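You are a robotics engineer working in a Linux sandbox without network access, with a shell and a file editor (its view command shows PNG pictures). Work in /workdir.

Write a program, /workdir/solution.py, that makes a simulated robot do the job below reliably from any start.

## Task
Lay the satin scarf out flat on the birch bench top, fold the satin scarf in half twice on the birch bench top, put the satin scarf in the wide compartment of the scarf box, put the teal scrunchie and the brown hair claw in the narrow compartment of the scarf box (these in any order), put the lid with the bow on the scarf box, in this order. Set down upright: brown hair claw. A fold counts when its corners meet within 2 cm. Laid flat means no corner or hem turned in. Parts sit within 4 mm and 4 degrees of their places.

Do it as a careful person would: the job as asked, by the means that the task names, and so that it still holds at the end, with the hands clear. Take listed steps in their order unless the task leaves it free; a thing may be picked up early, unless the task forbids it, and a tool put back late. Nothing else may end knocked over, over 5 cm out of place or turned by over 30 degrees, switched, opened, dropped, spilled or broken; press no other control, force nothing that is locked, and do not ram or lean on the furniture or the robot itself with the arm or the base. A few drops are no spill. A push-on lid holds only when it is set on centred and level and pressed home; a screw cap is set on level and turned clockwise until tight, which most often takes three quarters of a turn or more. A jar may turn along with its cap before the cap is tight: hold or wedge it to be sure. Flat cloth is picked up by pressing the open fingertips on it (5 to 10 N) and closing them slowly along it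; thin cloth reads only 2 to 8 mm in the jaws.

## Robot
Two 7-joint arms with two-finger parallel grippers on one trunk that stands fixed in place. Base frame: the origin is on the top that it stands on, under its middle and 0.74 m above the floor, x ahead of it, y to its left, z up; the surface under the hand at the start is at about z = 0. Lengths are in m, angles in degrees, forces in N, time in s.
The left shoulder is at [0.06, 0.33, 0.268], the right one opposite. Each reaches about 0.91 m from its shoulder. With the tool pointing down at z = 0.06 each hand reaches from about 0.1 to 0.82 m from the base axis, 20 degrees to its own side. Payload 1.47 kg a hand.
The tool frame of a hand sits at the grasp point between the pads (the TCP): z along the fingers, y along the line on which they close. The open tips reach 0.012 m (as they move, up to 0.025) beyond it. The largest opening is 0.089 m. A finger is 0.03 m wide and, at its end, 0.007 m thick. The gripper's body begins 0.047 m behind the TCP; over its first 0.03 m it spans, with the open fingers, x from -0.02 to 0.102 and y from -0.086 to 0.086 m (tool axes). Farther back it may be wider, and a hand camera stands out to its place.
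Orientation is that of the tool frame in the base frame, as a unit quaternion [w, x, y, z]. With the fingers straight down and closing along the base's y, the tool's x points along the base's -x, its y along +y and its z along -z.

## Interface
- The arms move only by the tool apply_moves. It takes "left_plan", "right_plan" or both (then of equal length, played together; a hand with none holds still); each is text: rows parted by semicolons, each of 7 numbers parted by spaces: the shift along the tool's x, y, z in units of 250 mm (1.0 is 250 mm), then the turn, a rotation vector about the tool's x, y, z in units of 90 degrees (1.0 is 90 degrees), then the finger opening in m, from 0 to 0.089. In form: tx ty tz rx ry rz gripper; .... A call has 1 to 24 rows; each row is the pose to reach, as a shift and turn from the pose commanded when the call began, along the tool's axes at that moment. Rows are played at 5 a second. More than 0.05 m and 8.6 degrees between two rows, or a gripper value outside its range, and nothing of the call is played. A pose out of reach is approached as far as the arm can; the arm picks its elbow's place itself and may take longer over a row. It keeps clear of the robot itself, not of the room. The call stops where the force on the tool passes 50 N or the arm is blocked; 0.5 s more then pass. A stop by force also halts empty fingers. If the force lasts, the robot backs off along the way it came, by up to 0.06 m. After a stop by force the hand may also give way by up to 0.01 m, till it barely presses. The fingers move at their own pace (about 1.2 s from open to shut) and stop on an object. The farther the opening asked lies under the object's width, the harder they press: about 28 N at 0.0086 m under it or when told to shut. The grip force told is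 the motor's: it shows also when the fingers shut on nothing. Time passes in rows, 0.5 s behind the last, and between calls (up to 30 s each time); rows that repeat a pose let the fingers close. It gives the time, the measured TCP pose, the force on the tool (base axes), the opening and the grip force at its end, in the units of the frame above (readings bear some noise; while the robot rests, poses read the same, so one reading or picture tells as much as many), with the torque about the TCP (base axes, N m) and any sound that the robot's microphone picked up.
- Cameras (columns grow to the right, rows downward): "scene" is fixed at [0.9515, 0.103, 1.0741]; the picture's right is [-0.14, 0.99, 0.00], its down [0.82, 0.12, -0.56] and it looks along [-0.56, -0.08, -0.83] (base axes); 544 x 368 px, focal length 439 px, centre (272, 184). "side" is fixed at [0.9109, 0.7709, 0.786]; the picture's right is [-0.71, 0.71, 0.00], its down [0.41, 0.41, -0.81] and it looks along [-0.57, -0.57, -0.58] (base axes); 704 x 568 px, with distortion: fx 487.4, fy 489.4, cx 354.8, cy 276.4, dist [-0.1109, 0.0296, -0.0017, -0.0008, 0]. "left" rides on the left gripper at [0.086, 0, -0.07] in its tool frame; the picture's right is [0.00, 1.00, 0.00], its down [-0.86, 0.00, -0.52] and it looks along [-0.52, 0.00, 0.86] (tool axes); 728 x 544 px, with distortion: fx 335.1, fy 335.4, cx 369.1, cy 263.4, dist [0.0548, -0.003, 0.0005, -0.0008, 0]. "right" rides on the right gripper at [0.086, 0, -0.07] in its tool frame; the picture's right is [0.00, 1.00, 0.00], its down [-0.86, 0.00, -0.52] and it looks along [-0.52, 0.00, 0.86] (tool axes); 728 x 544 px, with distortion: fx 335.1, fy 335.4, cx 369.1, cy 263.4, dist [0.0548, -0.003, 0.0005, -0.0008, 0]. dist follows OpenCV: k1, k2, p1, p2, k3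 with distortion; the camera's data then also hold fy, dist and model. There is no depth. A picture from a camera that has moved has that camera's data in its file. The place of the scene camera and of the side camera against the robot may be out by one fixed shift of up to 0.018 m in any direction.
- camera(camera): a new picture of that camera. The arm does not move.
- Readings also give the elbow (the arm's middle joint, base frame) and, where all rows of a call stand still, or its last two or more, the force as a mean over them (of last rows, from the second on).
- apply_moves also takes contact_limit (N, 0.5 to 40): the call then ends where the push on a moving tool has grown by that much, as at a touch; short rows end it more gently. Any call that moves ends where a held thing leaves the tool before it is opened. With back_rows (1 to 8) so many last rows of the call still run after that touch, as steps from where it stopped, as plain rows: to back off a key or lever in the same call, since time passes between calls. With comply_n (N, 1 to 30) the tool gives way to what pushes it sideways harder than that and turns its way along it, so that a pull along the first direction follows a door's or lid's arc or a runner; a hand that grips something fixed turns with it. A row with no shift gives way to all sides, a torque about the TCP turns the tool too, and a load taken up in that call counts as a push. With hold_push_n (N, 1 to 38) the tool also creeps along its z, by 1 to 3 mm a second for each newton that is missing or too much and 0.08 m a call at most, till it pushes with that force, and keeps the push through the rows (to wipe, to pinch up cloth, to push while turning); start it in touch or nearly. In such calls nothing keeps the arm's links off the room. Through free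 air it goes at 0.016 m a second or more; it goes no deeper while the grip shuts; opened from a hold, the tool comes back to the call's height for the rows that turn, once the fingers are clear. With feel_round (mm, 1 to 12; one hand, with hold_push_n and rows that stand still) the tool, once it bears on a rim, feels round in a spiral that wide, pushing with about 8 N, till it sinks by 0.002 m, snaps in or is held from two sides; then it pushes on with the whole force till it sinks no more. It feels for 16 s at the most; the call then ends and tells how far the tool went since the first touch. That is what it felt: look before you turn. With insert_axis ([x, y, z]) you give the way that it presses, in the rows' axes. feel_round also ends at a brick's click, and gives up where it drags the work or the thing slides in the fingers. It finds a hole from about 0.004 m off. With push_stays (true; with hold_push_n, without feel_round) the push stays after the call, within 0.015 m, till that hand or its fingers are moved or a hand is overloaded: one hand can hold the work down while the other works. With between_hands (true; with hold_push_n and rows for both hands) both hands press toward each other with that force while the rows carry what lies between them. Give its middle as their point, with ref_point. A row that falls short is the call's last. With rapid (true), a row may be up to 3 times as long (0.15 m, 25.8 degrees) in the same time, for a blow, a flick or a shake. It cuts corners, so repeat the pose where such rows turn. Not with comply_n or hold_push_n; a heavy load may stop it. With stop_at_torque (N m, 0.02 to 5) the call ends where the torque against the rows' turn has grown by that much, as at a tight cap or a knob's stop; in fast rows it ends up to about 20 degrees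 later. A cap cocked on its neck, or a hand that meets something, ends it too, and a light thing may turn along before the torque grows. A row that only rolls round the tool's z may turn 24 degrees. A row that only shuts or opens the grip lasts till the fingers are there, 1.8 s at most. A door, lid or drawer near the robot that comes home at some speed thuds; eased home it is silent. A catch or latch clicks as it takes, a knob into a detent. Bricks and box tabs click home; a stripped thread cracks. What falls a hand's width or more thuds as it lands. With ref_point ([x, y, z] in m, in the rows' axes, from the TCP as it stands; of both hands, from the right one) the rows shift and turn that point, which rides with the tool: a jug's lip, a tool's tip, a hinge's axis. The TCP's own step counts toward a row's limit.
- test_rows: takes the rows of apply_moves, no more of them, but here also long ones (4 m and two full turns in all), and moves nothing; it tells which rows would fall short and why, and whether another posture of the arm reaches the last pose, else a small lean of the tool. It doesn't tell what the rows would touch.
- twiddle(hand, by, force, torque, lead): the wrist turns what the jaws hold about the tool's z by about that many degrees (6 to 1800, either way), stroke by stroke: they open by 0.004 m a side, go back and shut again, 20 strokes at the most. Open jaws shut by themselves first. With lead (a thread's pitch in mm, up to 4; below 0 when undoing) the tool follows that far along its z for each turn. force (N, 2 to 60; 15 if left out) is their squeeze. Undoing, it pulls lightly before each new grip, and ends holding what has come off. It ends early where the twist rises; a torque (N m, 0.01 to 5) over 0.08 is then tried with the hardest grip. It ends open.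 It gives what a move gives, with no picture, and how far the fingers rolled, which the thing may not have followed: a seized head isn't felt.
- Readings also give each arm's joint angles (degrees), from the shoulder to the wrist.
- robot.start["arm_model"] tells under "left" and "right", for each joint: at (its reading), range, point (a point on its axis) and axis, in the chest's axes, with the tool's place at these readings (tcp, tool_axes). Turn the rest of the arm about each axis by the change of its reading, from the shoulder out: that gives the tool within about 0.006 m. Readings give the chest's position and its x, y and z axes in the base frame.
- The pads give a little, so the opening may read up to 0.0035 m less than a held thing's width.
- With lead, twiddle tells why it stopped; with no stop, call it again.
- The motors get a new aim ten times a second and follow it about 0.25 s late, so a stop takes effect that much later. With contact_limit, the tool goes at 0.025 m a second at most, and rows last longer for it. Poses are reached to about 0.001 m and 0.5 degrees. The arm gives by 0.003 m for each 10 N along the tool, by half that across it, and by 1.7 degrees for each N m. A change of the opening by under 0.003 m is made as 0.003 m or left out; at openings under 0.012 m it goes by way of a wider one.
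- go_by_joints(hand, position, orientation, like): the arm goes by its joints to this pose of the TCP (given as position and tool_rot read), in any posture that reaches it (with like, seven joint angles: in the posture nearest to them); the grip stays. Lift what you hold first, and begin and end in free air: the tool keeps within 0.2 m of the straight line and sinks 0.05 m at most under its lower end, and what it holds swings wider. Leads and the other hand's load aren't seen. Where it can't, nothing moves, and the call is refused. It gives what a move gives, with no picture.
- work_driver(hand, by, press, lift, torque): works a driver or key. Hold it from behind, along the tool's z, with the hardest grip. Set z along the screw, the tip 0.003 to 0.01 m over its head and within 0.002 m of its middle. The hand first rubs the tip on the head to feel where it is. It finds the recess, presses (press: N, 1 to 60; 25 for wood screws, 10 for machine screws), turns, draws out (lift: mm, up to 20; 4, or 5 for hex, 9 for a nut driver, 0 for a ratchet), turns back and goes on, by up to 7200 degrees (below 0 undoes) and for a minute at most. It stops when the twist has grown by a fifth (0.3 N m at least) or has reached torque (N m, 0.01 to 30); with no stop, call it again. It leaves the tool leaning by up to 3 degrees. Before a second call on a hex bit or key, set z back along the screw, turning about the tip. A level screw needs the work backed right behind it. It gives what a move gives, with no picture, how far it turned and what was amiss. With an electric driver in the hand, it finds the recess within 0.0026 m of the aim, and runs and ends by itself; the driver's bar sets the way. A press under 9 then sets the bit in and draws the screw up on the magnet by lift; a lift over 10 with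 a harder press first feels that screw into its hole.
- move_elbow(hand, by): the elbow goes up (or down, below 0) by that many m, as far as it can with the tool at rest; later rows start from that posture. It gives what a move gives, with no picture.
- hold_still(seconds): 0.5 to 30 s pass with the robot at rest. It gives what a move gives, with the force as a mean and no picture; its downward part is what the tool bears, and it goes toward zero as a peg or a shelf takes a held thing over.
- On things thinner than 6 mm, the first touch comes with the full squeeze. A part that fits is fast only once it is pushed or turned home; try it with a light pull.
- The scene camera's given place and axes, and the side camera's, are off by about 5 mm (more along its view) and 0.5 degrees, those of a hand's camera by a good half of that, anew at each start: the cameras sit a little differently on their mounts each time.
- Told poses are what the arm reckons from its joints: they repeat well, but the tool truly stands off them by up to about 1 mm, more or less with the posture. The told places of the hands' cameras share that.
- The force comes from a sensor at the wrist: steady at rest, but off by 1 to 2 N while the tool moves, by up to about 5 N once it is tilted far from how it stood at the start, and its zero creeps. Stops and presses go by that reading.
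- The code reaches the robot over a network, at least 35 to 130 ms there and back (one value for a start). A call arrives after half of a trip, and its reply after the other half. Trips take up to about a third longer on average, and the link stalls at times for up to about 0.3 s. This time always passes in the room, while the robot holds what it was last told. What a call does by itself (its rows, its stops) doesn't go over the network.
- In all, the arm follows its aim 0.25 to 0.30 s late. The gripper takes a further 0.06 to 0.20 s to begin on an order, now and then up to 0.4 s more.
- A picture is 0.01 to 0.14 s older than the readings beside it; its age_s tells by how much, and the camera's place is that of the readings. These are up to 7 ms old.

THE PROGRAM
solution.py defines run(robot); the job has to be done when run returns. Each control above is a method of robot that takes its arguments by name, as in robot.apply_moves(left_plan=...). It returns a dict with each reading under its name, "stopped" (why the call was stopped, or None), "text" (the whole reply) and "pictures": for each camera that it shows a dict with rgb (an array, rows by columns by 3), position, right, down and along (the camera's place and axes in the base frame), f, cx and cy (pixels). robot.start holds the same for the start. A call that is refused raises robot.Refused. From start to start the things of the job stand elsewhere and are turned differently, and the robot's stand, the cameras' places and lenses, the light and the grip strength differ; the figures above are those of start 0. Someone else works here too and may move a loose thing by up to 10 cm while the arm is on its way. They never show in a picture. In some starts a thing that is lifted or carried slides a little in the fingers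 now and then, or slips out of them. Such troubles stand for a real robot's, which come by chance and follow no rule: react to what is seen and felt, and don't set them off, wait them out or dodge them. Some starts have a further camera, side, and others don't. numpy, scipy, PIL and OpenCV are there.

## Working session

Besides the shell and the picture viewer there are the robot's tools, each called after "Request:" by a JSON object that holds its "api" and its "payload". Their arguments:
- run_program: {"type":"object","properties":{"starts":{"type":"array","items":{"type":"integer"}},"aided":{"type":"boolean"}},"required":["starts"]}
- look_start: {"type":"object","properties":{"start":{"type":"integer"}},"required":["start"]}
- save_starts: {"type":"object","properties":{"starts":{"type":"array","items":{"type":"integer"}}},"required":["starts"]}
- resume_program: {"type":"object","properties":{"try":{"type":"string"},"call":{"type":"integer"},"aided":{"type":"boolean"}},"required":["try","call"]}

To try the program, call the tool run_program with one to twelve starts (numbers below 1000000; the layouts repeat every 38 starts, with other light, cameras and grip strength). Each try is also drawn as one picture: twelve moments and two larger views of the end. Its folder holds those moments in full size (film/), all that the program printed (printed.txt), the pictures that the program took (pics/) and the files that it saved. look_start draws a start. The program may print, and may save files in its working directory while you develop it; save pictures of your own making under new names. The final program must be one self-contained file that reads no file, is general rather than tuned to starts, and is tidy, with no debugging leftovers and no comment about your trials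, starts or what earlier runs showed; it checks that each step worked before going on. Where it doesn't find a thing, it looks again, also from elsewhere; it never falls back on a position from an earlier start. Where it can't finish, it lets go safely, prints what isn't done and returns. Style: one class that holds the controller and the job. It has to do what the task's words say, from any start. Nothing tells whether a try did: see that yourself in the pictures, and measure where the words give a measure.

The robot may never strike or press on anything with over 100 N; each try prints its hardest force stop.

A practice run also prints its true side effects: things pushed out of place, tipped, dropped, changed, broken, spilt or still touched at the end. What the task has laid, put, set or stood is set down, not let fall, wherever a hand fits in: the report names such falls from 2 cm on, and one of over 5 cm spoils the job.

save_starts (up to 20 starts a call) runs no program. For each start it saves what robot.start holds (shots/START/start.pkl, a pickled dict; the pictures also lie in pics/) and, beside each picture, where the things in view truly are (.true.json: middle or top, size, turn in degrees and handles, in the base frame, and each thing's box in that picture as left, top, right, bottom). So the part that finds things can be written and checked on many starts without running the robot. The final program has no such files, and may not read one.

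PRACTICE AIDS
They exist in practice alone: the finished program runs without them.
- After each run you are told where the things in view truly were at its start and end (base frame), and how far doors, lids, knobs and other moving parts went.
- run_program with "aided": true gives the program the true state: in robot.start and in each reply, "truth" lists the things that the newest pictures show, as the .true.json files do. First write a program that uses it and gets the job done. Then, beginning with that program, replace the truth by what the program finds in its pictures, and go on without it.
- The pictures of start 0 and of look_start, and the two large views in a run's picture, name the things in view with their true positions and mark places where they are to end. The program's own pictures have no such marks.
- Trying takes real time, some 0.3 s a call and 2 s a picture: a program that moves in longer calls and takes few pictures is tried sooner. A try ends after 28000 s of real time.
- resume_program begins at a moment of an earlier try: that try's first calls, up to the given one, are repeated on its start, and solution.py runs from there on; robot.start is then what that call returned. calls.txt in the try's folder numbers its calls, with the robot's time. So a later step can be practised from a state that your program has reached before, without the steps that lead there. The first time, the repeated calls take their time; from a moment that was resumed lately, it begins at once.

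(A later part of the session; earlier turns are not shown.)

```bash
cd /workdir; ls; ls dev dev/src; wc -l dev/src/*.py dev/*.py; cat dev/mk.sh
```

```text
dev
pics
runs
shots
solution.py
start0
dev:
an.py
base0.py
base1.py
common.py
e1.py
e2.py
e3.py
e4.py
e5.py
e6.py
e7.py
e8.py
e9.py
fake.py
job.py
lg.sh
log.txt
m.png
map.png
map.py
mk.sh
mont.py
ov.py
ov0.png
ov1.png
ov2.png
room.py
sm.sh
src
t1.py
t2.py
t3.py
wrap.py

dev/src:
a_head.py
b_arm.py
c_see.py
e_scarf.py
f_cloth.py
   108 dev/src/a_head.py
   191 dev/src/b_arm.py
    64 dev/src/c_see.py
    81 dev/src/e_scarf.py
   205 dev/src/f_cloth.py
    27 dev/an.py
   132 dev/base0.py
   188 dev/base1.py
    13 dev/common.py
    44 dev/e1.py
    89 dev/e2.py
    56 dev/e3.py
    89 dev/e4.py
    74 dev/e5.py
    82 dev/e6.py
    89 dev/e7.py
    21 dev/e8.py
    22 dev/e9.py
    34 dev/fake.py
   649 dev/job.py
    18 dev/map.py
     9 dev/mont.py
    16 dev/ov.py
    27 dev/room.py
    14 dev/t1.py
    31 dev/t2.py
    17 dev/t3.py
    44 dev/wrap.py
  2434 total
#!/bin/bash
# mk.sh experiment.py : dev build;  mk.sh : final build
cd /workdir
if [ -z "$1" ]; then cat dev/src/*.py > solution.py; else cat dev/src/*.py dev/wrap.py dev/$1 > solution.py; fi
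cat dev/src/*.py > dev/job.py; python3 -m py_compile solution.py && rm -rf __pycache__; date
```

```bash
cd /workdir/dev; cat src/a_head.py src/b_arm.py
```

```text
"""Spread a scarf, fold it twice, box it with a scrunchie and a hair claw, and put the lid on.

A hand pose is six numbers: the place of the shut fingertips, the heading of the tool's x axis (the side of
its camera) in degrees, and the level vector, in degrees, by which the wrist leans from over the tips.
"""
import itertools
from collections import namedtuple

import cv2
import numpy as np
from scipy import ndimage
from scipy.optimize import least_squares
from scipy.spatial.transform import Rotation

HANDS = ("left", "right")
SIDE = {"left": 1, "right": -1}
OTHER = {"left": "right", "right": "left"}

# The robot
OPEN = 0.088
TIP = 0.026
TIP_HALF_WIDTH = 0.012
CAMERA = np.array([0.086, 0.0, -0.07 - TIP])
UPPER_ARM, FOREARM, FOREARM_KINK, WRIST_OFFSET, WRIST_TO_TIP = 0.2977, 0.3512, 12.75, 0.076, 0.273
HAND_BALLS = np.array([
    [0, 0, -0.025, 0.022], [0, 0.04, -0.09, 0.028], [0, -0.04, -0.09, 0.028], [0, 0.02, -0.14, 0.04],
    [0, -0.02, -0.14, 0.04], [0, 0, -0.2, 0.052], [0, 0, -0.27, 0.052], [0.086, 0, -0.105, 0.026],
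    [0.055, 0, -0.14, 0.02]])
GIVE = 0.0003
CLEAR_HEIGHT = 0.085
MAX_STRAIN = 6.0

# The things
SCARF = 0.35
BITE = 0.036
GRIP_DEPTH = 0.036
PINCH_PUSH = 7
BOX = (0.290, 0.216, 0.042)
LID = (0.299, 0.225, 0.016)

# How hanging cloth is laid: where the grips end, the way they go, by how much the cloth is turned on the way,
# how far it hangs, how high it is carried and how high the surface lies.
Lay = namedtuple("Lay", "end ahead turn hang top floor lean", defaults=[0.0, 0.0])


class Unfinished(Exception):
    """A step of the job could not be done."""


def unit(v):
    v = np.asarray(v, float)
    return v / np.maximum(np.linalg.norm(v, axis=-1, keepdims=True), 1e-9)


def length(v):
    return np.linalg.norm(v, axis=-1)


def dot(a, b):
    return np.sum(a * b, axis=-1)


def cross(a, b):
    return a[..., 0] * b[..., 1] - a[..., 1] * b[..., 0]


def heading(v):
    v = np.asarray(v)
    return np.degrees(np.arctan2(v[..., 1], v[..., 0]))


def way(angle):
    return np.stack([np.cos(np.radians(angle)), np.sin(np.radians(angle))], axis=-1)


def leftward(v):
    return np.stack([-v[..., 1], v[..., 0]], axis=-1)


def wrap(angle, period=360):
    return (angle + period / 2) % period - period / 2


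def over(value, limit):
    return np.maximum(value - limit, 0)


def pose(xy, z, yaw, lean=(0, 0)):
    return np.array([xy[0], xy[1], z, yaw, lean[0], lean[1]], float)


def shifted(hand_pose, xy=(0, 0), z=0.0):
    return hand_pose + pose(xy, z, 0)


class ScarfJob:
    """The controller of both arms, and the job."""

    def __init__(self, robot):
        self.robot = robot
        self.state = robot.start
        chest = np.array(self.state["chest position"])
        self.shoulder = {h: chest + self.state["arm_model"][h]["point"][0] for h in HANDS}
        self.aim = {h: self.measured(h) for h in HANDS}
        self.opening = {h: OPEN for h in HANDS}
        self.mount = {name: np.zeros(6) for name in HANDS + ("scene",)}
        self.chance = np.random.default_rng(0)

    # ---- The arms' geometry

    @staticmethod
    def rotation(poses):
        poses = np.asarray(poses)
        zero = np.zeros(poses.shape[:-1])
        lean = Rotation.from_rotvec(np.stack([-poses[..., 5], poses[..., 4], zero], axis=-1), degrees=True)
        return lean * Rotation.from_euler("ZX", np.stack([poses[..., 3], zero + 180], axis=-1), degrees=True)

    def bearing(self, hand, place):
        return heading(np.asarray(place)[..., :2] - self.shoulder[hand][:2])

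    def measured(self, hand):
        w, x, y, z = self.state[hand + "_tool_rot"]
        turn = Rotation.from_quat([x, y, z, w])
        along = turn.apply([0, 0, 1])
        tip = self.state[hand + "_position"] + TIP * along
        lean = -unit(along[:2]) * heading([-along[2], length(along[:2])])
        yaw = heading((Rotation.from_rotvec([lean[1], -lean[0], 0], degrees=True) * turn).apply([1, 0, 0]))
        near = self.bearing(hand, tip) + SIDE[hand] * self.state[hand + "_joint angles"][6]
        return pose(tip, tip[2], near + wrap(yaw - near), lean)

    def arm_shape(self, hand, poses):
        """Balls that enclose hand and forearm, and how awkward each pose is for the arm with its elbow up."""
        axes = self.rotation(poses).as_matrix()
        along, shoulder = axes[:, :, 2], self.shoulder[hand]
        flange = poses[:, :3] - WRIST_TO_TIP * along
        outward = unit((flange - shoulder) * [1, 1, 0])
        forearm = outward
        for _ in range(3):
            offset = forearm + 0.5 * outward
            offset = unit(offset - dot(offset, along)[:, None] * along)
            wrist = flange - WRIST_OFFSET * offset
            reach, line = length(wrist - shoulder), unit(wrist - shoulder)
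            upward = unit([0, 0, 1] - line[:, 2:] * line)
            rise = np.arccos(np.clip((reach**2 + FOREARM**2 - UPPER_ARM**2) / (2 * reach * FOREARM), -1, 1))[:, None]
            elbow = wrist - FOREARM * (line * np.cos(rise) - upward * np.sin(rise))
            rise = rise + np.radians(FOREARM_KINK)
            forearm = line * np.cos(rise) - upward * np.sin(rise)
        bend = np.degrees(np.arctan2(dot(forearm, offset), dot(forearm, along)))
        roll = np.abs(poses[:, 3] - heading(outward))
        centres = np.concatenate([poses[:, None, :3] + np.einsum("nij,kj->nki", axes, HAND_BALLS[:, :3]),
                                  np.linspace(wrist, elbow, 5, axis=1)[:, :4]], axis=1)
        radii = np.r_[HAND_BALLS[:, 3], [0.058] * 4]
        to_trunk = (length(centres[..., :2]) - radii).min(axis=1)
        to_bases = np.min([(length(centres[:, :-4, :2] - base[:2]) - radii[:-4]).min(axis=1)
                           for base in self.shoulder.values()], axis=0)
        strain = (20 * over(reach, 0.59) + 600 * over(reach, 0.632) + 10 * over(0.23, reach) + 300 * over(0.17, reach)
                  + 0.05 * over(20, bend) + 0.3 * over(5, bend) + 0.02 * over(roll, 100) + 0.4 * over(roll, 155)
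                  + 20 * over(dot(shoulder - elbow, outward), 0.07)
                  + 300 * over(0.075, to_trunk) + 300 * over(0.09, to_bases))
        return centres, radii, strain

    def easy_lean(self, hand, place, z):
        """The lean that brings a far place within reach, or keeps the wrist clear of the robot at a near one."""
        outward = place - self.shoulder[hand][:2]
        far = np.sqrt(0.59**2 - np.minimum(z, 0.5) ** 2) + WRIST_OFFSET
        lean = 200 * over(0.26, length(outward)) - np.minimum(200 * over(length(outward), far), 55)
        return unit(outward) * lean[..., None] + unit(place) * 200 * over(0.2, length(place))[..., None]

    def along_jaws(self, hand, towards):
        """The level direction of the line of the jaws, in the sense nearer to the given one."""
        line = leftward(way(self.aim[hand][3]))
        return line if line @ towards > 0 else -line

    def strain(self, paths):
        """How awkward paths of equal length, by hand, are at their worst, nearness of the arms included."""
        shapes = [self.arm_shape(hand, np.atleast_2d(path)) for hand, path in paths.items()]
        total = sum(shape[2].max() for shape in shapes)
        return total + self.crowding(*shapes) if len(shapes) == 2 else total

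    @staticmethod
    def crowding(one, other):
        gap = (length(one[0][:, :, None] - other[0][:, None]) - one[1][:, None] - other[1]).min()
        return 30 * over(0.03, gap) + 600 * over(0.012, gap)

    def easiest(self, choices):
        """From lists of (cost, path) by hand, the paths that go best together, and their strain.

        The jaws are the same after half a turn, so each path is also tried that way round.
        """
        short_lists = []
        for hand, options in choices.items():
            rated = []
            for cost, path in options:
                path = np.atleast_2d(path)
                roll = np.mean(path[:, 3] - self.bearing(hand, path))
                for wanted in (wrap(roll), wrap(roll + 180)):
                    turned = path + pose((0, 0), 0, wanted - roll)
                    shape = self.arm_shape(hand, turned)
                    detour = 0.001 * abs(turned[0, 3] - self.aim[hand][3])
                    rated.append((cost + detour + shape[2].max(), turned, shape))
            short_lists.append(sorted(rated, key=lambda entry: entry[0])[:12])
        best = (np.inf, None)
        for group in itertools.product(*short_lists):
            cost = sum(entry[0] for entry in group)
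            if len(group) == 2 and cost < best[0]:
                cost += self.crowding(group[0][2], group[1][2])
            if cost < best[0]:
                best = (cost, {hand: entry[1] for hand, entry in zip(choices, group)})
        return best

    # ---- Moving

    def force(self, hand):
        return np.array(self.state.get(hand + "_mean force", self.state[hand + "_wrist_force"]))

    def gap(self, hand):
        return self.state[hand + "_finger_gap"]

    def rows_text(self, hand, poses, openings):
        start = self.rotation(self.aim[hand])
        turns = self.rotation(poses)
        shifts = poses[:, :3] - turns.apply([0, 0, TIP]) - self.aim[hand][:3] + start.apply([0, 0, TIP])
        rows = np.c_[start.inv().apply(shifts) / 0.25, (start.inv() * turns).as_rotvec(degrees=True) / 90, openings]
        return "; ".join(" ".join(f"{value:.5f}" for value in row) for row in rows)

    def play(self, rows, openings=None, **options):
        """Play rows of poses, by hand. True if the hands got to the end of them."""
        count = len(next(iter(rows.values())))
        rows = {hand: np.array(poses) for hand, poses in rows.items()}
        openings = {hand: np.broadcast_to((openings or {}).get(hand, self.opening[hand]), count) for hand in rows}
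        for part in np.array_split(np.arange(count), -(-count // 24)):
            plans = {hand + "_plan": self.rows_text(hand, rows[hand][part], openings[hand][part]) for hand in rows}
            self.state = self.robot.apply_moves(**plans, **options)
            arrived = not self.state["stopped"]
            for hand in rows:
                wanted, now = rows[hand][part[-1]], self.measured(hand)
                miss = length(now[:3] - wanted[:3]) + 0.002 * length(now[3:] - wanted[3:])
                miss -= 0.0006 * length(self.force(hand))
                self.opening[hand] = openings[hand][part[-1]]
                self.aim[hand] = now if self.state["stopped"] or "hold_push_n" in options or miss > 0.003 else wanted
                arrived = arrived and (miss < 0.012 or "hold_push_n" in options)
            if not arrived:
                return False
        return True

    def move(self, paths, step=0.035, openings=None, rest=0, **options):
        """Go in straight lines through poses, by hand, in steps of a row."""
        keys = {hand: np.vstack([self.aim[hand], path]) for hand, path in paths.items()}
        legs = np.array([np.diff(path, axis=0) for path in keys.values()])
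        counts = np.maximum(length(legs[..., :3]) / step, (np.abs(legs[..., 3]) + length(legs[..., 4:])) / 8.4)
        counts = np.maximum(np.ceil(counts.max(axis=0)), 1).astype(int)
        rows = {hand: np.vstack([np.linspace(a, b, n + 1)[1:] for a, b, n in zip(path, path[1:], counts)]
                                + [path[-1]] * rest) for hand, path in keys.items()}
        return self.play(rows, openings, **options)

    def set_jaws(self, hands, opening):
        for _ in range(3):
            if self.play({hand: [self.aim[hand]] for hand in hands}, {hand: opening for hand in hands}):
                break

    def rest_pose(self, hand):
        return pose(self.shoulder[hand][:2] + 0.38 * way(25 * SIDE[hand]), 0.17, 0)

    def route(self, hand, goal):
        """Long rows to a pose: up clear of the things, then round the shoulder."""
        start = self.aim[hand]
        raised = shifted(start, z=over(CLEAR_HEIGHT, start[2]))
        count = max(length(goal[:3] - raised[:3]) / 0.075, (abs(goal[3] - start[3]) + length(goal[4:] - start[4:])) / 22)
        rows = np.linspace(raised, goal, int(count) + 2)
        ends = rows[[0, -1], :2] - self.shoulder[hand][:2]
        rows[:, :2] = self.shoulder[hand][:2] + (np.linspace(*length(ends), len(rows))[:, None]
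                                                 * way(np.linspace(*heading(ends), len(rows))))
        rows[1:-1, 0] = np.maximum(rows[1:-1, 0], np.sqrt(over(0.22**2, rows[1:-1, 1] ** 2)))
        return rows if raised[2] > start[2] + 0.01 else rows[1:]

    def travel(self, goals, opening=OPEN):
        """Bring empty hands to poses through the air; a hand without a goal gets out of the way."""
        resting = {hand: self.rest_pose(hand) for hand in HANDS}
        openings = {hand: opening for hand in goals}
        goals = {**resting, **goals}
        for _ in range(4):
            routes = {hand: self.route(hand, goals[hand]) for hand in HANDS}
            if self.play_apart(routes, openings):
                return
            self.play_apart({hand: self.route(hand, resting[hand]) for hand in HANDS}, None, anyhow=True)
        raise Unfinished("the arms cannot get to where they are needed")

    def play_apart(self, routes, openings, anyhow=False):
        """Play both routes together or, where the arms would meet, one after the other."""
        timings = []
        for waits in ({}, {"left": len(routes["right"])}, {"right": len(routes["left"])}):
            count = max(waits.get(hand, 0) + len(routes[hand]) for hand in HANDS)
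            rows = {hand: np.vstack([self.aim[hand]] * waits.get(hand, 0) + [routes[hand]]
                                    + [routes[hand][-1]] * count)[:count] for hand in HANDS}
            crowding = self.crowding(*[self.arm_shape(hand, rows[hand]) for hand in HANDS])
            timings.append((crowding + bool(waits), rows))
        crowding, rows = min(timings, key=lambda timing: timing[0])
        return (anyhow or crowding < MAX_STRAIN + 1) and self.play(rows, openings, rapid=True)
```

```bash
cd /workdir/dev; cat src/c_see.py src/e_scarf.py
```

```text
    # ---- Seeing

    def picture(self, camera):
        return dict(self.robot.camera(camera=camera)["pictures"][camera], camera=camera)

    def lens(self, picture, mount=None):
        """The camera's place and axes, corrected for how it sits on its mount, and its matrix and distortion."""
        mount = self.mount[picture["camera"]] if mount is None else mount
        axes = np.column_stack([picture["right"], picture["down"], picture["along"]])
        matrix = np.array([[picture["f"], 0, picture["cx"]], [0, picture.get("fy", picture["f"]), picture["cy"]],
                           [0, 0, 1]])
        return (picture["position"] + axes @ mount[:3], axes @ cv2.Rodrigues(mount[3:])[0], matrix,
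                np.array(picture.get("dist", np.zeros(5)), float))

    def rays(self, picture, pixels):
        """The directions of pixels in the camera's axes."""
        flat = cv2.undistortPoints(np.array(pixels, float).reshape(-1, 1, 2), *self.lens(picture)[2:])[:, 0]
        return np.c_[flat, np.ones(len(flat))]

    def on_level(self, picture, pixels, z=0.0):
        place, axes = self.lens(picture)[:2]
        rays = self.rays(picture, pixels) @ axes.T
        return place[:2] + rays[:, :2] * (z - place[2]) / np.minimum(rays[:, 2:], -0.02)

    def to_pixels(self, picture, places, z=0.0):
        place, axes, matrix, (k1, k2, p1, p2, k3) = self.lens(picture)
        seen = (np.asarray(places) - place[:2]) @ axes[:2] + np.multiply.outer(z - place[2], axes[2])
        x, y = np.moveaxis(seen[..., :2] / np.maximum(seen[..., 2:], 1e-3), -1, 0)
        square = np.minimum(x * x + y * y, 3)
        gain = 1 + square * (k1 + square * (k2 + square * k3)) + np.clip(2 * p1 * y + 2 * p2 * x, -0.1, 0.1)
        return np.stack([x * gain + p2 * square, y * gain + p1 * square], axis=-1) * matrix.diagonal()[:2] + matrix[:2, 2]

    @staticmethod
    def channels(picture, blur=0.7):
        return cv2.GaussianBlur(picture["rgb"].astype(np.float32), (0, 0), blur).transpose(2, 0, 1)

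    def teal(self, picture):
        red, green, blue = self.channels(picture)
        return (np.minimum(green, blue) - red > 0.2 * (green + 15)) & (blue < 1.5 * green)

    @staticmethod
    def blobs(mask):
        found = cv2.findContours(mask.astype(np.uint8), cv2.RETR_EXTERNAL, cv2.CHAIN_APPROX_NONE)[0]
        return [contour[:, 0] for contour in found if len(contour) > 8]

    @staticmethod
    def area(outline):
        return cv2.contourArea(outline.astype(np.float32))

    def view_pose(self, hand, place, height, yaws=range(-180, 180, 15)):
        """The easiest pose, and its strain, that shows a place from above in the part of the picture free of fingers."""
        yaws = np.array(yaws, float)
        poses = np.c_[np.zeros((len(yaws), 3)), yaws, -20 * way(yaws)]
        poses[:, :3] = np.r_[place, height] - self.rotation(poses).apply(CAMERA)
        poses[:, 3] = self.bearing(hand, poses) + wrap(yaws - self.bearing(hand, poses))
        strain = self.arm_shape(hand, poses)[2] + 0.002 * np.abs(poses[:, 3] - self.aim[hand][3])
        return strain.min(), poses[strain.argmin()]

    def look_down(self, place, height, hands=HANDS):
        views = {hand: self.view_pose(hand, place, height) for hand in hands}
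        hand = min(views, key=lambda name: views[name][0])
        self.travel({hand: views[hand][1]})
        return self.picture(hand)

    # ---- The scarf as it lies

    def scarf_in(self, picture):
        """The outline of the largest teal patch, anticlockwise in steps of 2 mm, and whether all of it is in view."""
        patches = [(self.on_level(picture, blob, 0.001), blob) for blob in self.blobs(self.teal(picture))]
        patches = [patch for patch in patches if length(patch[0].mean(axis=0) - (0.35, 0)) < 0.5]
        outline, blob = max(patches, key=lambda patch: self.area(patch[0]), default=(None, None))
        if outline is None or self.area(outline) < 0.008:
            return None, False
        if cv2.contourArea(outline.astype(np.float32), oriented=True) < 0:
            outline = outline[::-1]
        outline = ndimage.gaussian_filter1d(outline, 1.0, axis=0, mode="wrap")
        outline = np.vstack([outline, outline[0]])
        run = np.r_[0, np.cumsum(length(np.diff(outline, axis=0)))]
        outline = np.column_stack([np.interp(np.arange(0, run[-1], 0.002), run, axis) for axis in outline.T])
        return outline, self.in_clear_view(picture, blob).all()

    @staticmethod
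    def in_clear_view(picture, pixels):
        """Which pixels lie inside the picture and, for a hand's camera, off its open fingers."""
        rows, columns = picture["rgb"].shape[:2]
        x, y = pixels[..., 0], pixels[..., 1]
        inside = (x > 1) & (x < columns - 2) & (y > 1) & (y < rows - 2)
        if picture["camera"] not in HANDS:
            return inside
        aside, below = np.abs(x - picture["cx"]) / picture["f"], (y - picture["cy"]) / picture["f"]
        return inside & (below < 0.72) & ((below < 0.14) | (aside < 0.3) | (aside > 0.42 + 1.1 * below))

    def look_at_scarf(self):
        for _ in range(4):
            picture = self.look_down(self.scarf_place, 0.59)
            outline, whole = self.scarf_in(picture)
            if outline is None:
                self.travel({})
                picture = self.picture("scene")
                outline = self.scarf_in(picture)[0]
            if outline is not None:
                self.scarf_place = np.array(cv2.minEnclosingCircle(outline.astype(np.float32))[0])
            if whole:
                break
        if outline is None:
            raise Unfinished("the scarf is nowhere to be seen")
        return outline, picture

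    def tips_of(self, outline, picture):
        """The outline's points as (doubt, index, place, way inward); a bare corner of one layer has little doubt."""
        def angles(span):
            ahead, behind = np.roll(outline, -span, axis=0) - outline, np.roll(outline, span, axis=0) - outline
            return np.degrees(np.arctan2(cross(ahead, behind), dot(ahead, behind))) % 360

        close, middle, wide = angles(4), angles(9), angles(20)
        shade = np.log(self.channels(picture, 0.8)[1] + 10)
        creases = np.hypot(*np.gradient(shade))
        tips = []
        for index in np.flatnonzero((close == ndimage.minimum_filter1d(close, 11, mode="wrap")) & (middle < 150)):
            around = np.roll(outline, -index, axis=0) - outline[index]
            ahead, behind = unit(around[15]), unit(around[-15])
            inward = way(heading(ahead) + (heading(behind) - heading(ahead)) % 360 / 2)
            crooked = np.abs(cross(ahead, around[:22])).max() + np.abs(cross(behind, around[-21:])).max()
            fan = outline[index] + np.arange(0.012, 0.05, 0.002)[:, None, None] * way(
                heading(inward) + np.linspace(-0.3, 0.3, 15) * min(wide[index], 120))
            x, y = self.to_pixels(picture, fan.reshape(-1, 2)).T
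            creased = np.percentile(ndimage.map_coordinates(creases, [y, x], order=1), 97)
            doubt = (over(abs(middle[index] - 92), 6) / 20 + over(abs(wide[index] - 88), 8) / 25
                     + over(close[index], 108) / 15 + over(crooked, 0.005) / 0.01 + over(creased, 0.04) / 0.06)
            tips.append((doubt, index, outline[index] - 0.002 * inward, inward))
        return sorted(tips, key=lambda tip: tip[0])

    @staticmethod
    def corners_of(outline):
        """The four corners of a roughly oblong outline, anticlockwise."""
        turn = cv2.minAreaRect(outline.astype(np.float32))[2]
        return np.array([outline[np.argmax(outline @ out)] + 0.002 * out for out in way(turn + np.arange(45, 360, 90))])

    def lies_flat(self, outline):
        corners = self.corners_of(outline)
        sides = length(corners - np.roll(corners, 1, axis=0))
        diagonals = length(corners[:2] - corners[2:])
        return (self.area(outline) > 0.962 * SCARF**2 and sides.min() > SCARF - 0.019
                and diagonals.min() > SCARF * 2**0.5 - 0.026)
```

```bash
cd /workdir/dev; cat src/f_cloth.py
```

```text
    # ---- Handling cloth. A grip is a place and the way along the jaws that points into the cloth.

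    @staticmethod
    def pinch_poses(place, inward, lean_cost=0.06):
        """Poses, with their costs, that pinch at a place; the hand may lean about the line of its jaws."""
        ridge = leftward(inward)
        return [(lean_cost * abs(lean), pose(place - np.sign(lean) * 0.6 * TIP_HALF_WIDTH * ridge,
                                             TIP_HALF_WIDTH * np.sin(np.radians(abs(lean))), heading(ridge), lean * ridge))
                for lean in (0, 9, -9, 18, -18)]

    def press_down(self, poses, push):
        """Set the fingertips on a surface with a given force. False if the surface is not where it should be."""
        self.move({hand: shifted(poses[hand], z=0.015) for hand in poses})
        unloaded = {hand: self.force(hand)[2] for hand in poses}
        self.move({hand: shifted(poses[hand], z=-GIVE * push) for hand in poses}, step=0.005, contact_limit=push + 4)
        for _ in range(4):
            missing = {hand: push + unloaded[hand] - self.force(hand)[2] for hand in poses}
            if max(map(abs, missing.values())) < 2:
                break
            self.move({hand: shifted(self.aim[hand], z=-GIVE * missing[hand]) for hand in poses})
        return max(missing.values()) < push - 1

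    def pinch(self, poses, bite, tries=1, floor=0.0, sweep=np.zeros(2), push=PINCH_PUSH):
        """Pinch up cloth at the given poses; gives the hands that hold some.

        With a sweep, one finger stays put and pins the cloth while the other goes that way and ploughs it up.
        """
        starts = {hand: shifted(poses[hand], -sweep * bite / 2, floor) for hand in poses}
        self.travel({hand: shifted(starts[hand], z=CLEAR_HEIGHT) for hand in poses}, bite)
        empty = list(poses)
        for attempt in range(tries):
            if attempt:
                bite += 0.016
                self.set_jaws(empty, bite)
            self.press_down({hand: starts[hand] for hand in empty}, push)
            openings = np.r_[np.arange(bite - 0.004, 0.01, -0.004), 0, 0]
            rows = {hand: [shifted(self.aim[hand], sweep * (bite - opening) / 2, 0.01 * (bite - opening))
                           for opening in openings] for hand in empty}
            if not self.play(rows, {hand: openings for hand in empty}):
                self.set_jaws(empty, 0.0)
            self.move({hand: shifted(self.aim[hand], z=0.014) for hand in empty}, step=0.007)
            empty = [hand for hand in poses if not self.holding([hand])]
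            if not empty:
                break
        return self.holding(poses)

    def holding(self, hands):
        return [hand for hand in hands if 0.0009 < self.gap(hand) < 0.02]

    def let_go(self, outward, opening):
        """Open the jaws low over the cloth, giving the bite back outward, and rise."""
        steps = ((0.15, 0), (0.35, 0), (0.5, 0), (0.6, 0.005), (0.6, 0.02), (0.6, 0.05), (0.6, CLEAR_HEIGHT))
        rows = {hand: [shifted(self.aim[hand], share * out * opening, z) for share, z in steps]
                for hand, out in outward.items()}
        if not self.play(rows, {hand: opening for hand in outward}):
            self.set_jaws(outward, opening)

    def carry_path(self, hand, grip, middle, lay, stretch=1.0):
        """From a grip, up till the cloth hangs free, round to the start of the lay, and down so that it trails out."""
        slope = np.array([[-lay.hang - 0.06, lay.hang + 0.02], [0.015 - lay.hang, lay.hang - 0.03],
                          [-lay.hang / 2, lay.hang / 2 - 0.008], [-0.028, 0.025], [0, 0.007]])
        lifted = np.linspace(middle, self.scarf_place, 3)
        middles = np.vstack([lifted[1:], np.linspace(lifted[-1], lay.end + slope[0, 0] * lay.ahead, 5)[1:],
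                             lay.end + slope[:, :1] * lay.ahead])
        heights = np.r_[lay.top / 2, [lay.top] * 5, slope[:, 1] + lay.floor]
        turns = lay.turn * np.r_[0, np.linspace(0, 1, 5), [1] * 5]
        aside = stretch * length(grip[:2] - middle)
        outward = way(heading(grip[:2] - middle) + turns)
        places = middles + aside * outward
        leans = self.easy_lean(hand, places, heights) + outward * (aside > 0.02) * 300 * over(0.09, aside)
        leans[-2:] += lay.lean * lay.ahead
        return np.vstack([grip, np.c_[places, heights, grip[3] + turns, leans]])

    def plan_carry(self, grips, lays):
        """The cost, the grip poses by hand and the lay that are easiest, from a list of (cost, lay)."""
        middle = np.mean([grip[0] for grip in grips.values()], axis=0)
        best = (np.inf, None, None)
        for cost, lay in sorted(lays, key=lambda entry: entry[0]):
            if cost < best[0]:
                strain, paths = self.easiest({hand: [(extra, self.carry_path(hand, grip, middle, lay))
                                                     for extra, grip in self.pinch_poses(*grips[hand])] for hand in grips})
                if cost + strain < best[0]:
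                    best = (cost + strain, {hand: path[0] for hand, path in paths.items()}, lay)
        return best

    def carry(self, poses, lay, stretch=0.98, taut=False, opening=BITE):
        """Carry the pinched cloth, lay it down and let go. False if a hand lost it or fell short on the way."""
        middle = np.mean([grip[:2] for grip in poses.values()], axis=0)

        def follow(first, last, **options):
            paths = {hand: self.carry_path(hand, poses[hand], middle, lay, stretch)[first:last] for hand in poses}
            return self.holding(poses) == list(poses) and self.move(paths, **options)

        going = True
        if taut:
            going = follow(1, 3, step=0.04, rest=2)
            if going:
                stretch = self.pull_taut() / length(poses["left"][:2] - poses["right"][:2])
        if going and follow(3 if taut else 1, 7, step=0.04) and follow(7, None) and self.holding(poses) == list(poses):
            self.let_go({hand: self.along_jaws(hand, lay.ahead) for hand in poses}, opening)
            self.scarf_place = lay.end - lay.ahead * (lay.hang / 2 - 0.015)
            return True
        self.put_cloth_down()
        return False

    def pull_taut(self):
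        """Part the hands till the hem between them is straight; gives a width at which it is just slack."""
        def between():
            return self.aim["left"][:2] - self.aim["right"][:2]

        def tension():
            return (self.force("right") - self.force("left"))[:2] @ unit(between()) / 2

        for _ in range(2):
            room = SCARF - 0.06 - length(between())
            if tension() > 0.8 or room < 0.003 or len(self.holding(HANDS)) < 2:
                break
            self.move({hand: shifted(self.aim[hand], SIDE[hand] * unit(between()) * room / 2) for hand in HANDS},
                      step=0.003, contact_limit=1.5)
        return length(between()) - (0.004 + 0.0008 * tension()) * (tension() > 0.8)

    def diagonal_lays(self, inward):
        """The lays that trail the scarf from one corner across the work area."""
        lays = []
        for ahead in way(self.work_turn + np.arange(45, 360, 90)):
            turn = wrap(heading(-ahead) - heading(inward))
            lay = Lay(self.work_place + 0.2 * ahead, ahead, np.clip(turn, -90, 90), 0.36, 0.46)
            lays.append((0.004 * abs(turn), lay))
        return lays

    def put_cloth_down(self):
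        """Lay down whatever cloth is still held, in the work area if the arms get there."""
        hands = self.holding(HANDS)
        if len(hands) == 1 and self.aim[hands[0]][2] > 0.03:
            hand, other = hands[0], OTHER[hands[0]]
            away = unit(self.aim[other][:2] - self.aim[hand][:2])
            self.move({other: shifted(self.aim[other], 0.05 * away)}, openings={other: OPEN})
            self.play({other: self.route(other, self.rest_pose(other))}, rapid=True)
            self.scarf_place = self.aim[hand][:2]
            paths = [self.carry_path(hand, self.aim[hand], self.scarf_place, lay._replace(turn=0))[3:]
                     for _, lay in self.diagonal_lays(away)]
            self.move({hand: min(paths, key=lambda path: self.strain({hand: path}))})
        if hands and self.aim[hands[0]][2] > 0.03:
            shift = self.work_place - np.mean([self.aim[hand][:2] for hand in hands], axis=0)
            self.move({hand: shifted(self.aim[hand], shift, 0.02 - self.aim[hand][2]) for hand in hands})
        self.set_jaws(HANDS, 0.05)
        self.scarf_place = self.work_place

    # ---- Laying the scarf flat

    @staticmethod
    def pairs_of(tips, outline):
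        """Pairs of tips, in anticlockwise order, with the doubt that they are the two ends of one hem."""
        pairs = []
        for one, other in itertools.permutations(tips, 2):
            apart = length(one[2] - other[2])
            arc = np.roll(outline, -one[1], axis=0)[:(other[1] - one[1]) % len(outline)]
            if 0.13 < apart < SCARF + 0.02 and len(arc) < len(outline) / 2:
                bulge = over(cross(arc - one[2], unit(other[2] - one[2])), 0.008).mean()
                doubts = np.minimum(sorted([one[0], other[0]]), 2.5)
                pairs.append((doubts @ (1, 0.6) + 9 * over(SCARF - 0.015, apart) + bulge / 0.02, one, other))
        return sorted(pairs, key=lambda pair: pair[0])

    def plan_spread(self, tips):
        """Plan to hang the scarf from one tip, or two in anticlockwise order, and lay it out with the same face up."""
        grips = [(place + GRIP_DEPTH * inward, inward) for _, _, place, inward in tips]
        if len(tips) == 1:
            lays = self.diagonal_lays(grips[0][1])
        else:
            lays = []
            for ahead in way(self.work_turn + np.arange(0, 360, 90)):
                turn = wrap(heading(-ahead) - heading(leftward(grips[1][0] - grips[0][0])))
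                lays.append((0.003 * abs(turn), Lay(self.work_place + 0.148 * ahead, ahead, turn, 0.325, 0.42)))
        return min((self.plan_carry(dict(zip(hands, grips)), lays) for hands in (HANDS, HANDS[::-1])),
                   key=lambda plan: plan[0])

    def spread_once(self, outline, picture, unrest):
        tips = [tip for tip in self.tips_of(outline, picture) if self.room_to_pinch(tip[2], tip[3])][:9]
        choices = self.pairs_of(tips, outline)[:7] + [(6 + tip[0], tip) for tip in tips[:4]]
        choices = [(doubt + unrest * self.chance.random(), chosen) for doubt, *chosen in choices]
        best = (np.inf,)
        for doubt, chosen in sorted(choices, key=lambda choice: choice[0]):
            if doubt < best[0]:
                strain, poses, lay = self.plan_spread(chosen)
                if strain < MAX_STRAIN and doubt + strain / 4 < best[0]:
                    best = (doubt + strain / 4, chosen, poses, lay)
        if len(best) > 1:
            self.spread(*best[1:])

    def spread(self, tips, poses, lay):
        slack = len(tips) == 2 and length(tips[0][2] - tips[1][2]) < SCARF - 0.015
        if self.pinch(poses, BITE + 0.006 * slack, 2) == list(poses):
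            self.carry(poses, lay, taut=slack)
        else:
            self.set_jaws(poses, BITE)

    def lay_flat(self):
        for attempt in itertools.count():
            outline, picture = self.look_at_scarf()
            if self.lies_flat(outline):
                return outline
            if attempt == 10:
                raise Unfinished("the scarf does not lie flat")
            self.spread_once(outline, picture, 0.4 * over(attempt, 2))
```

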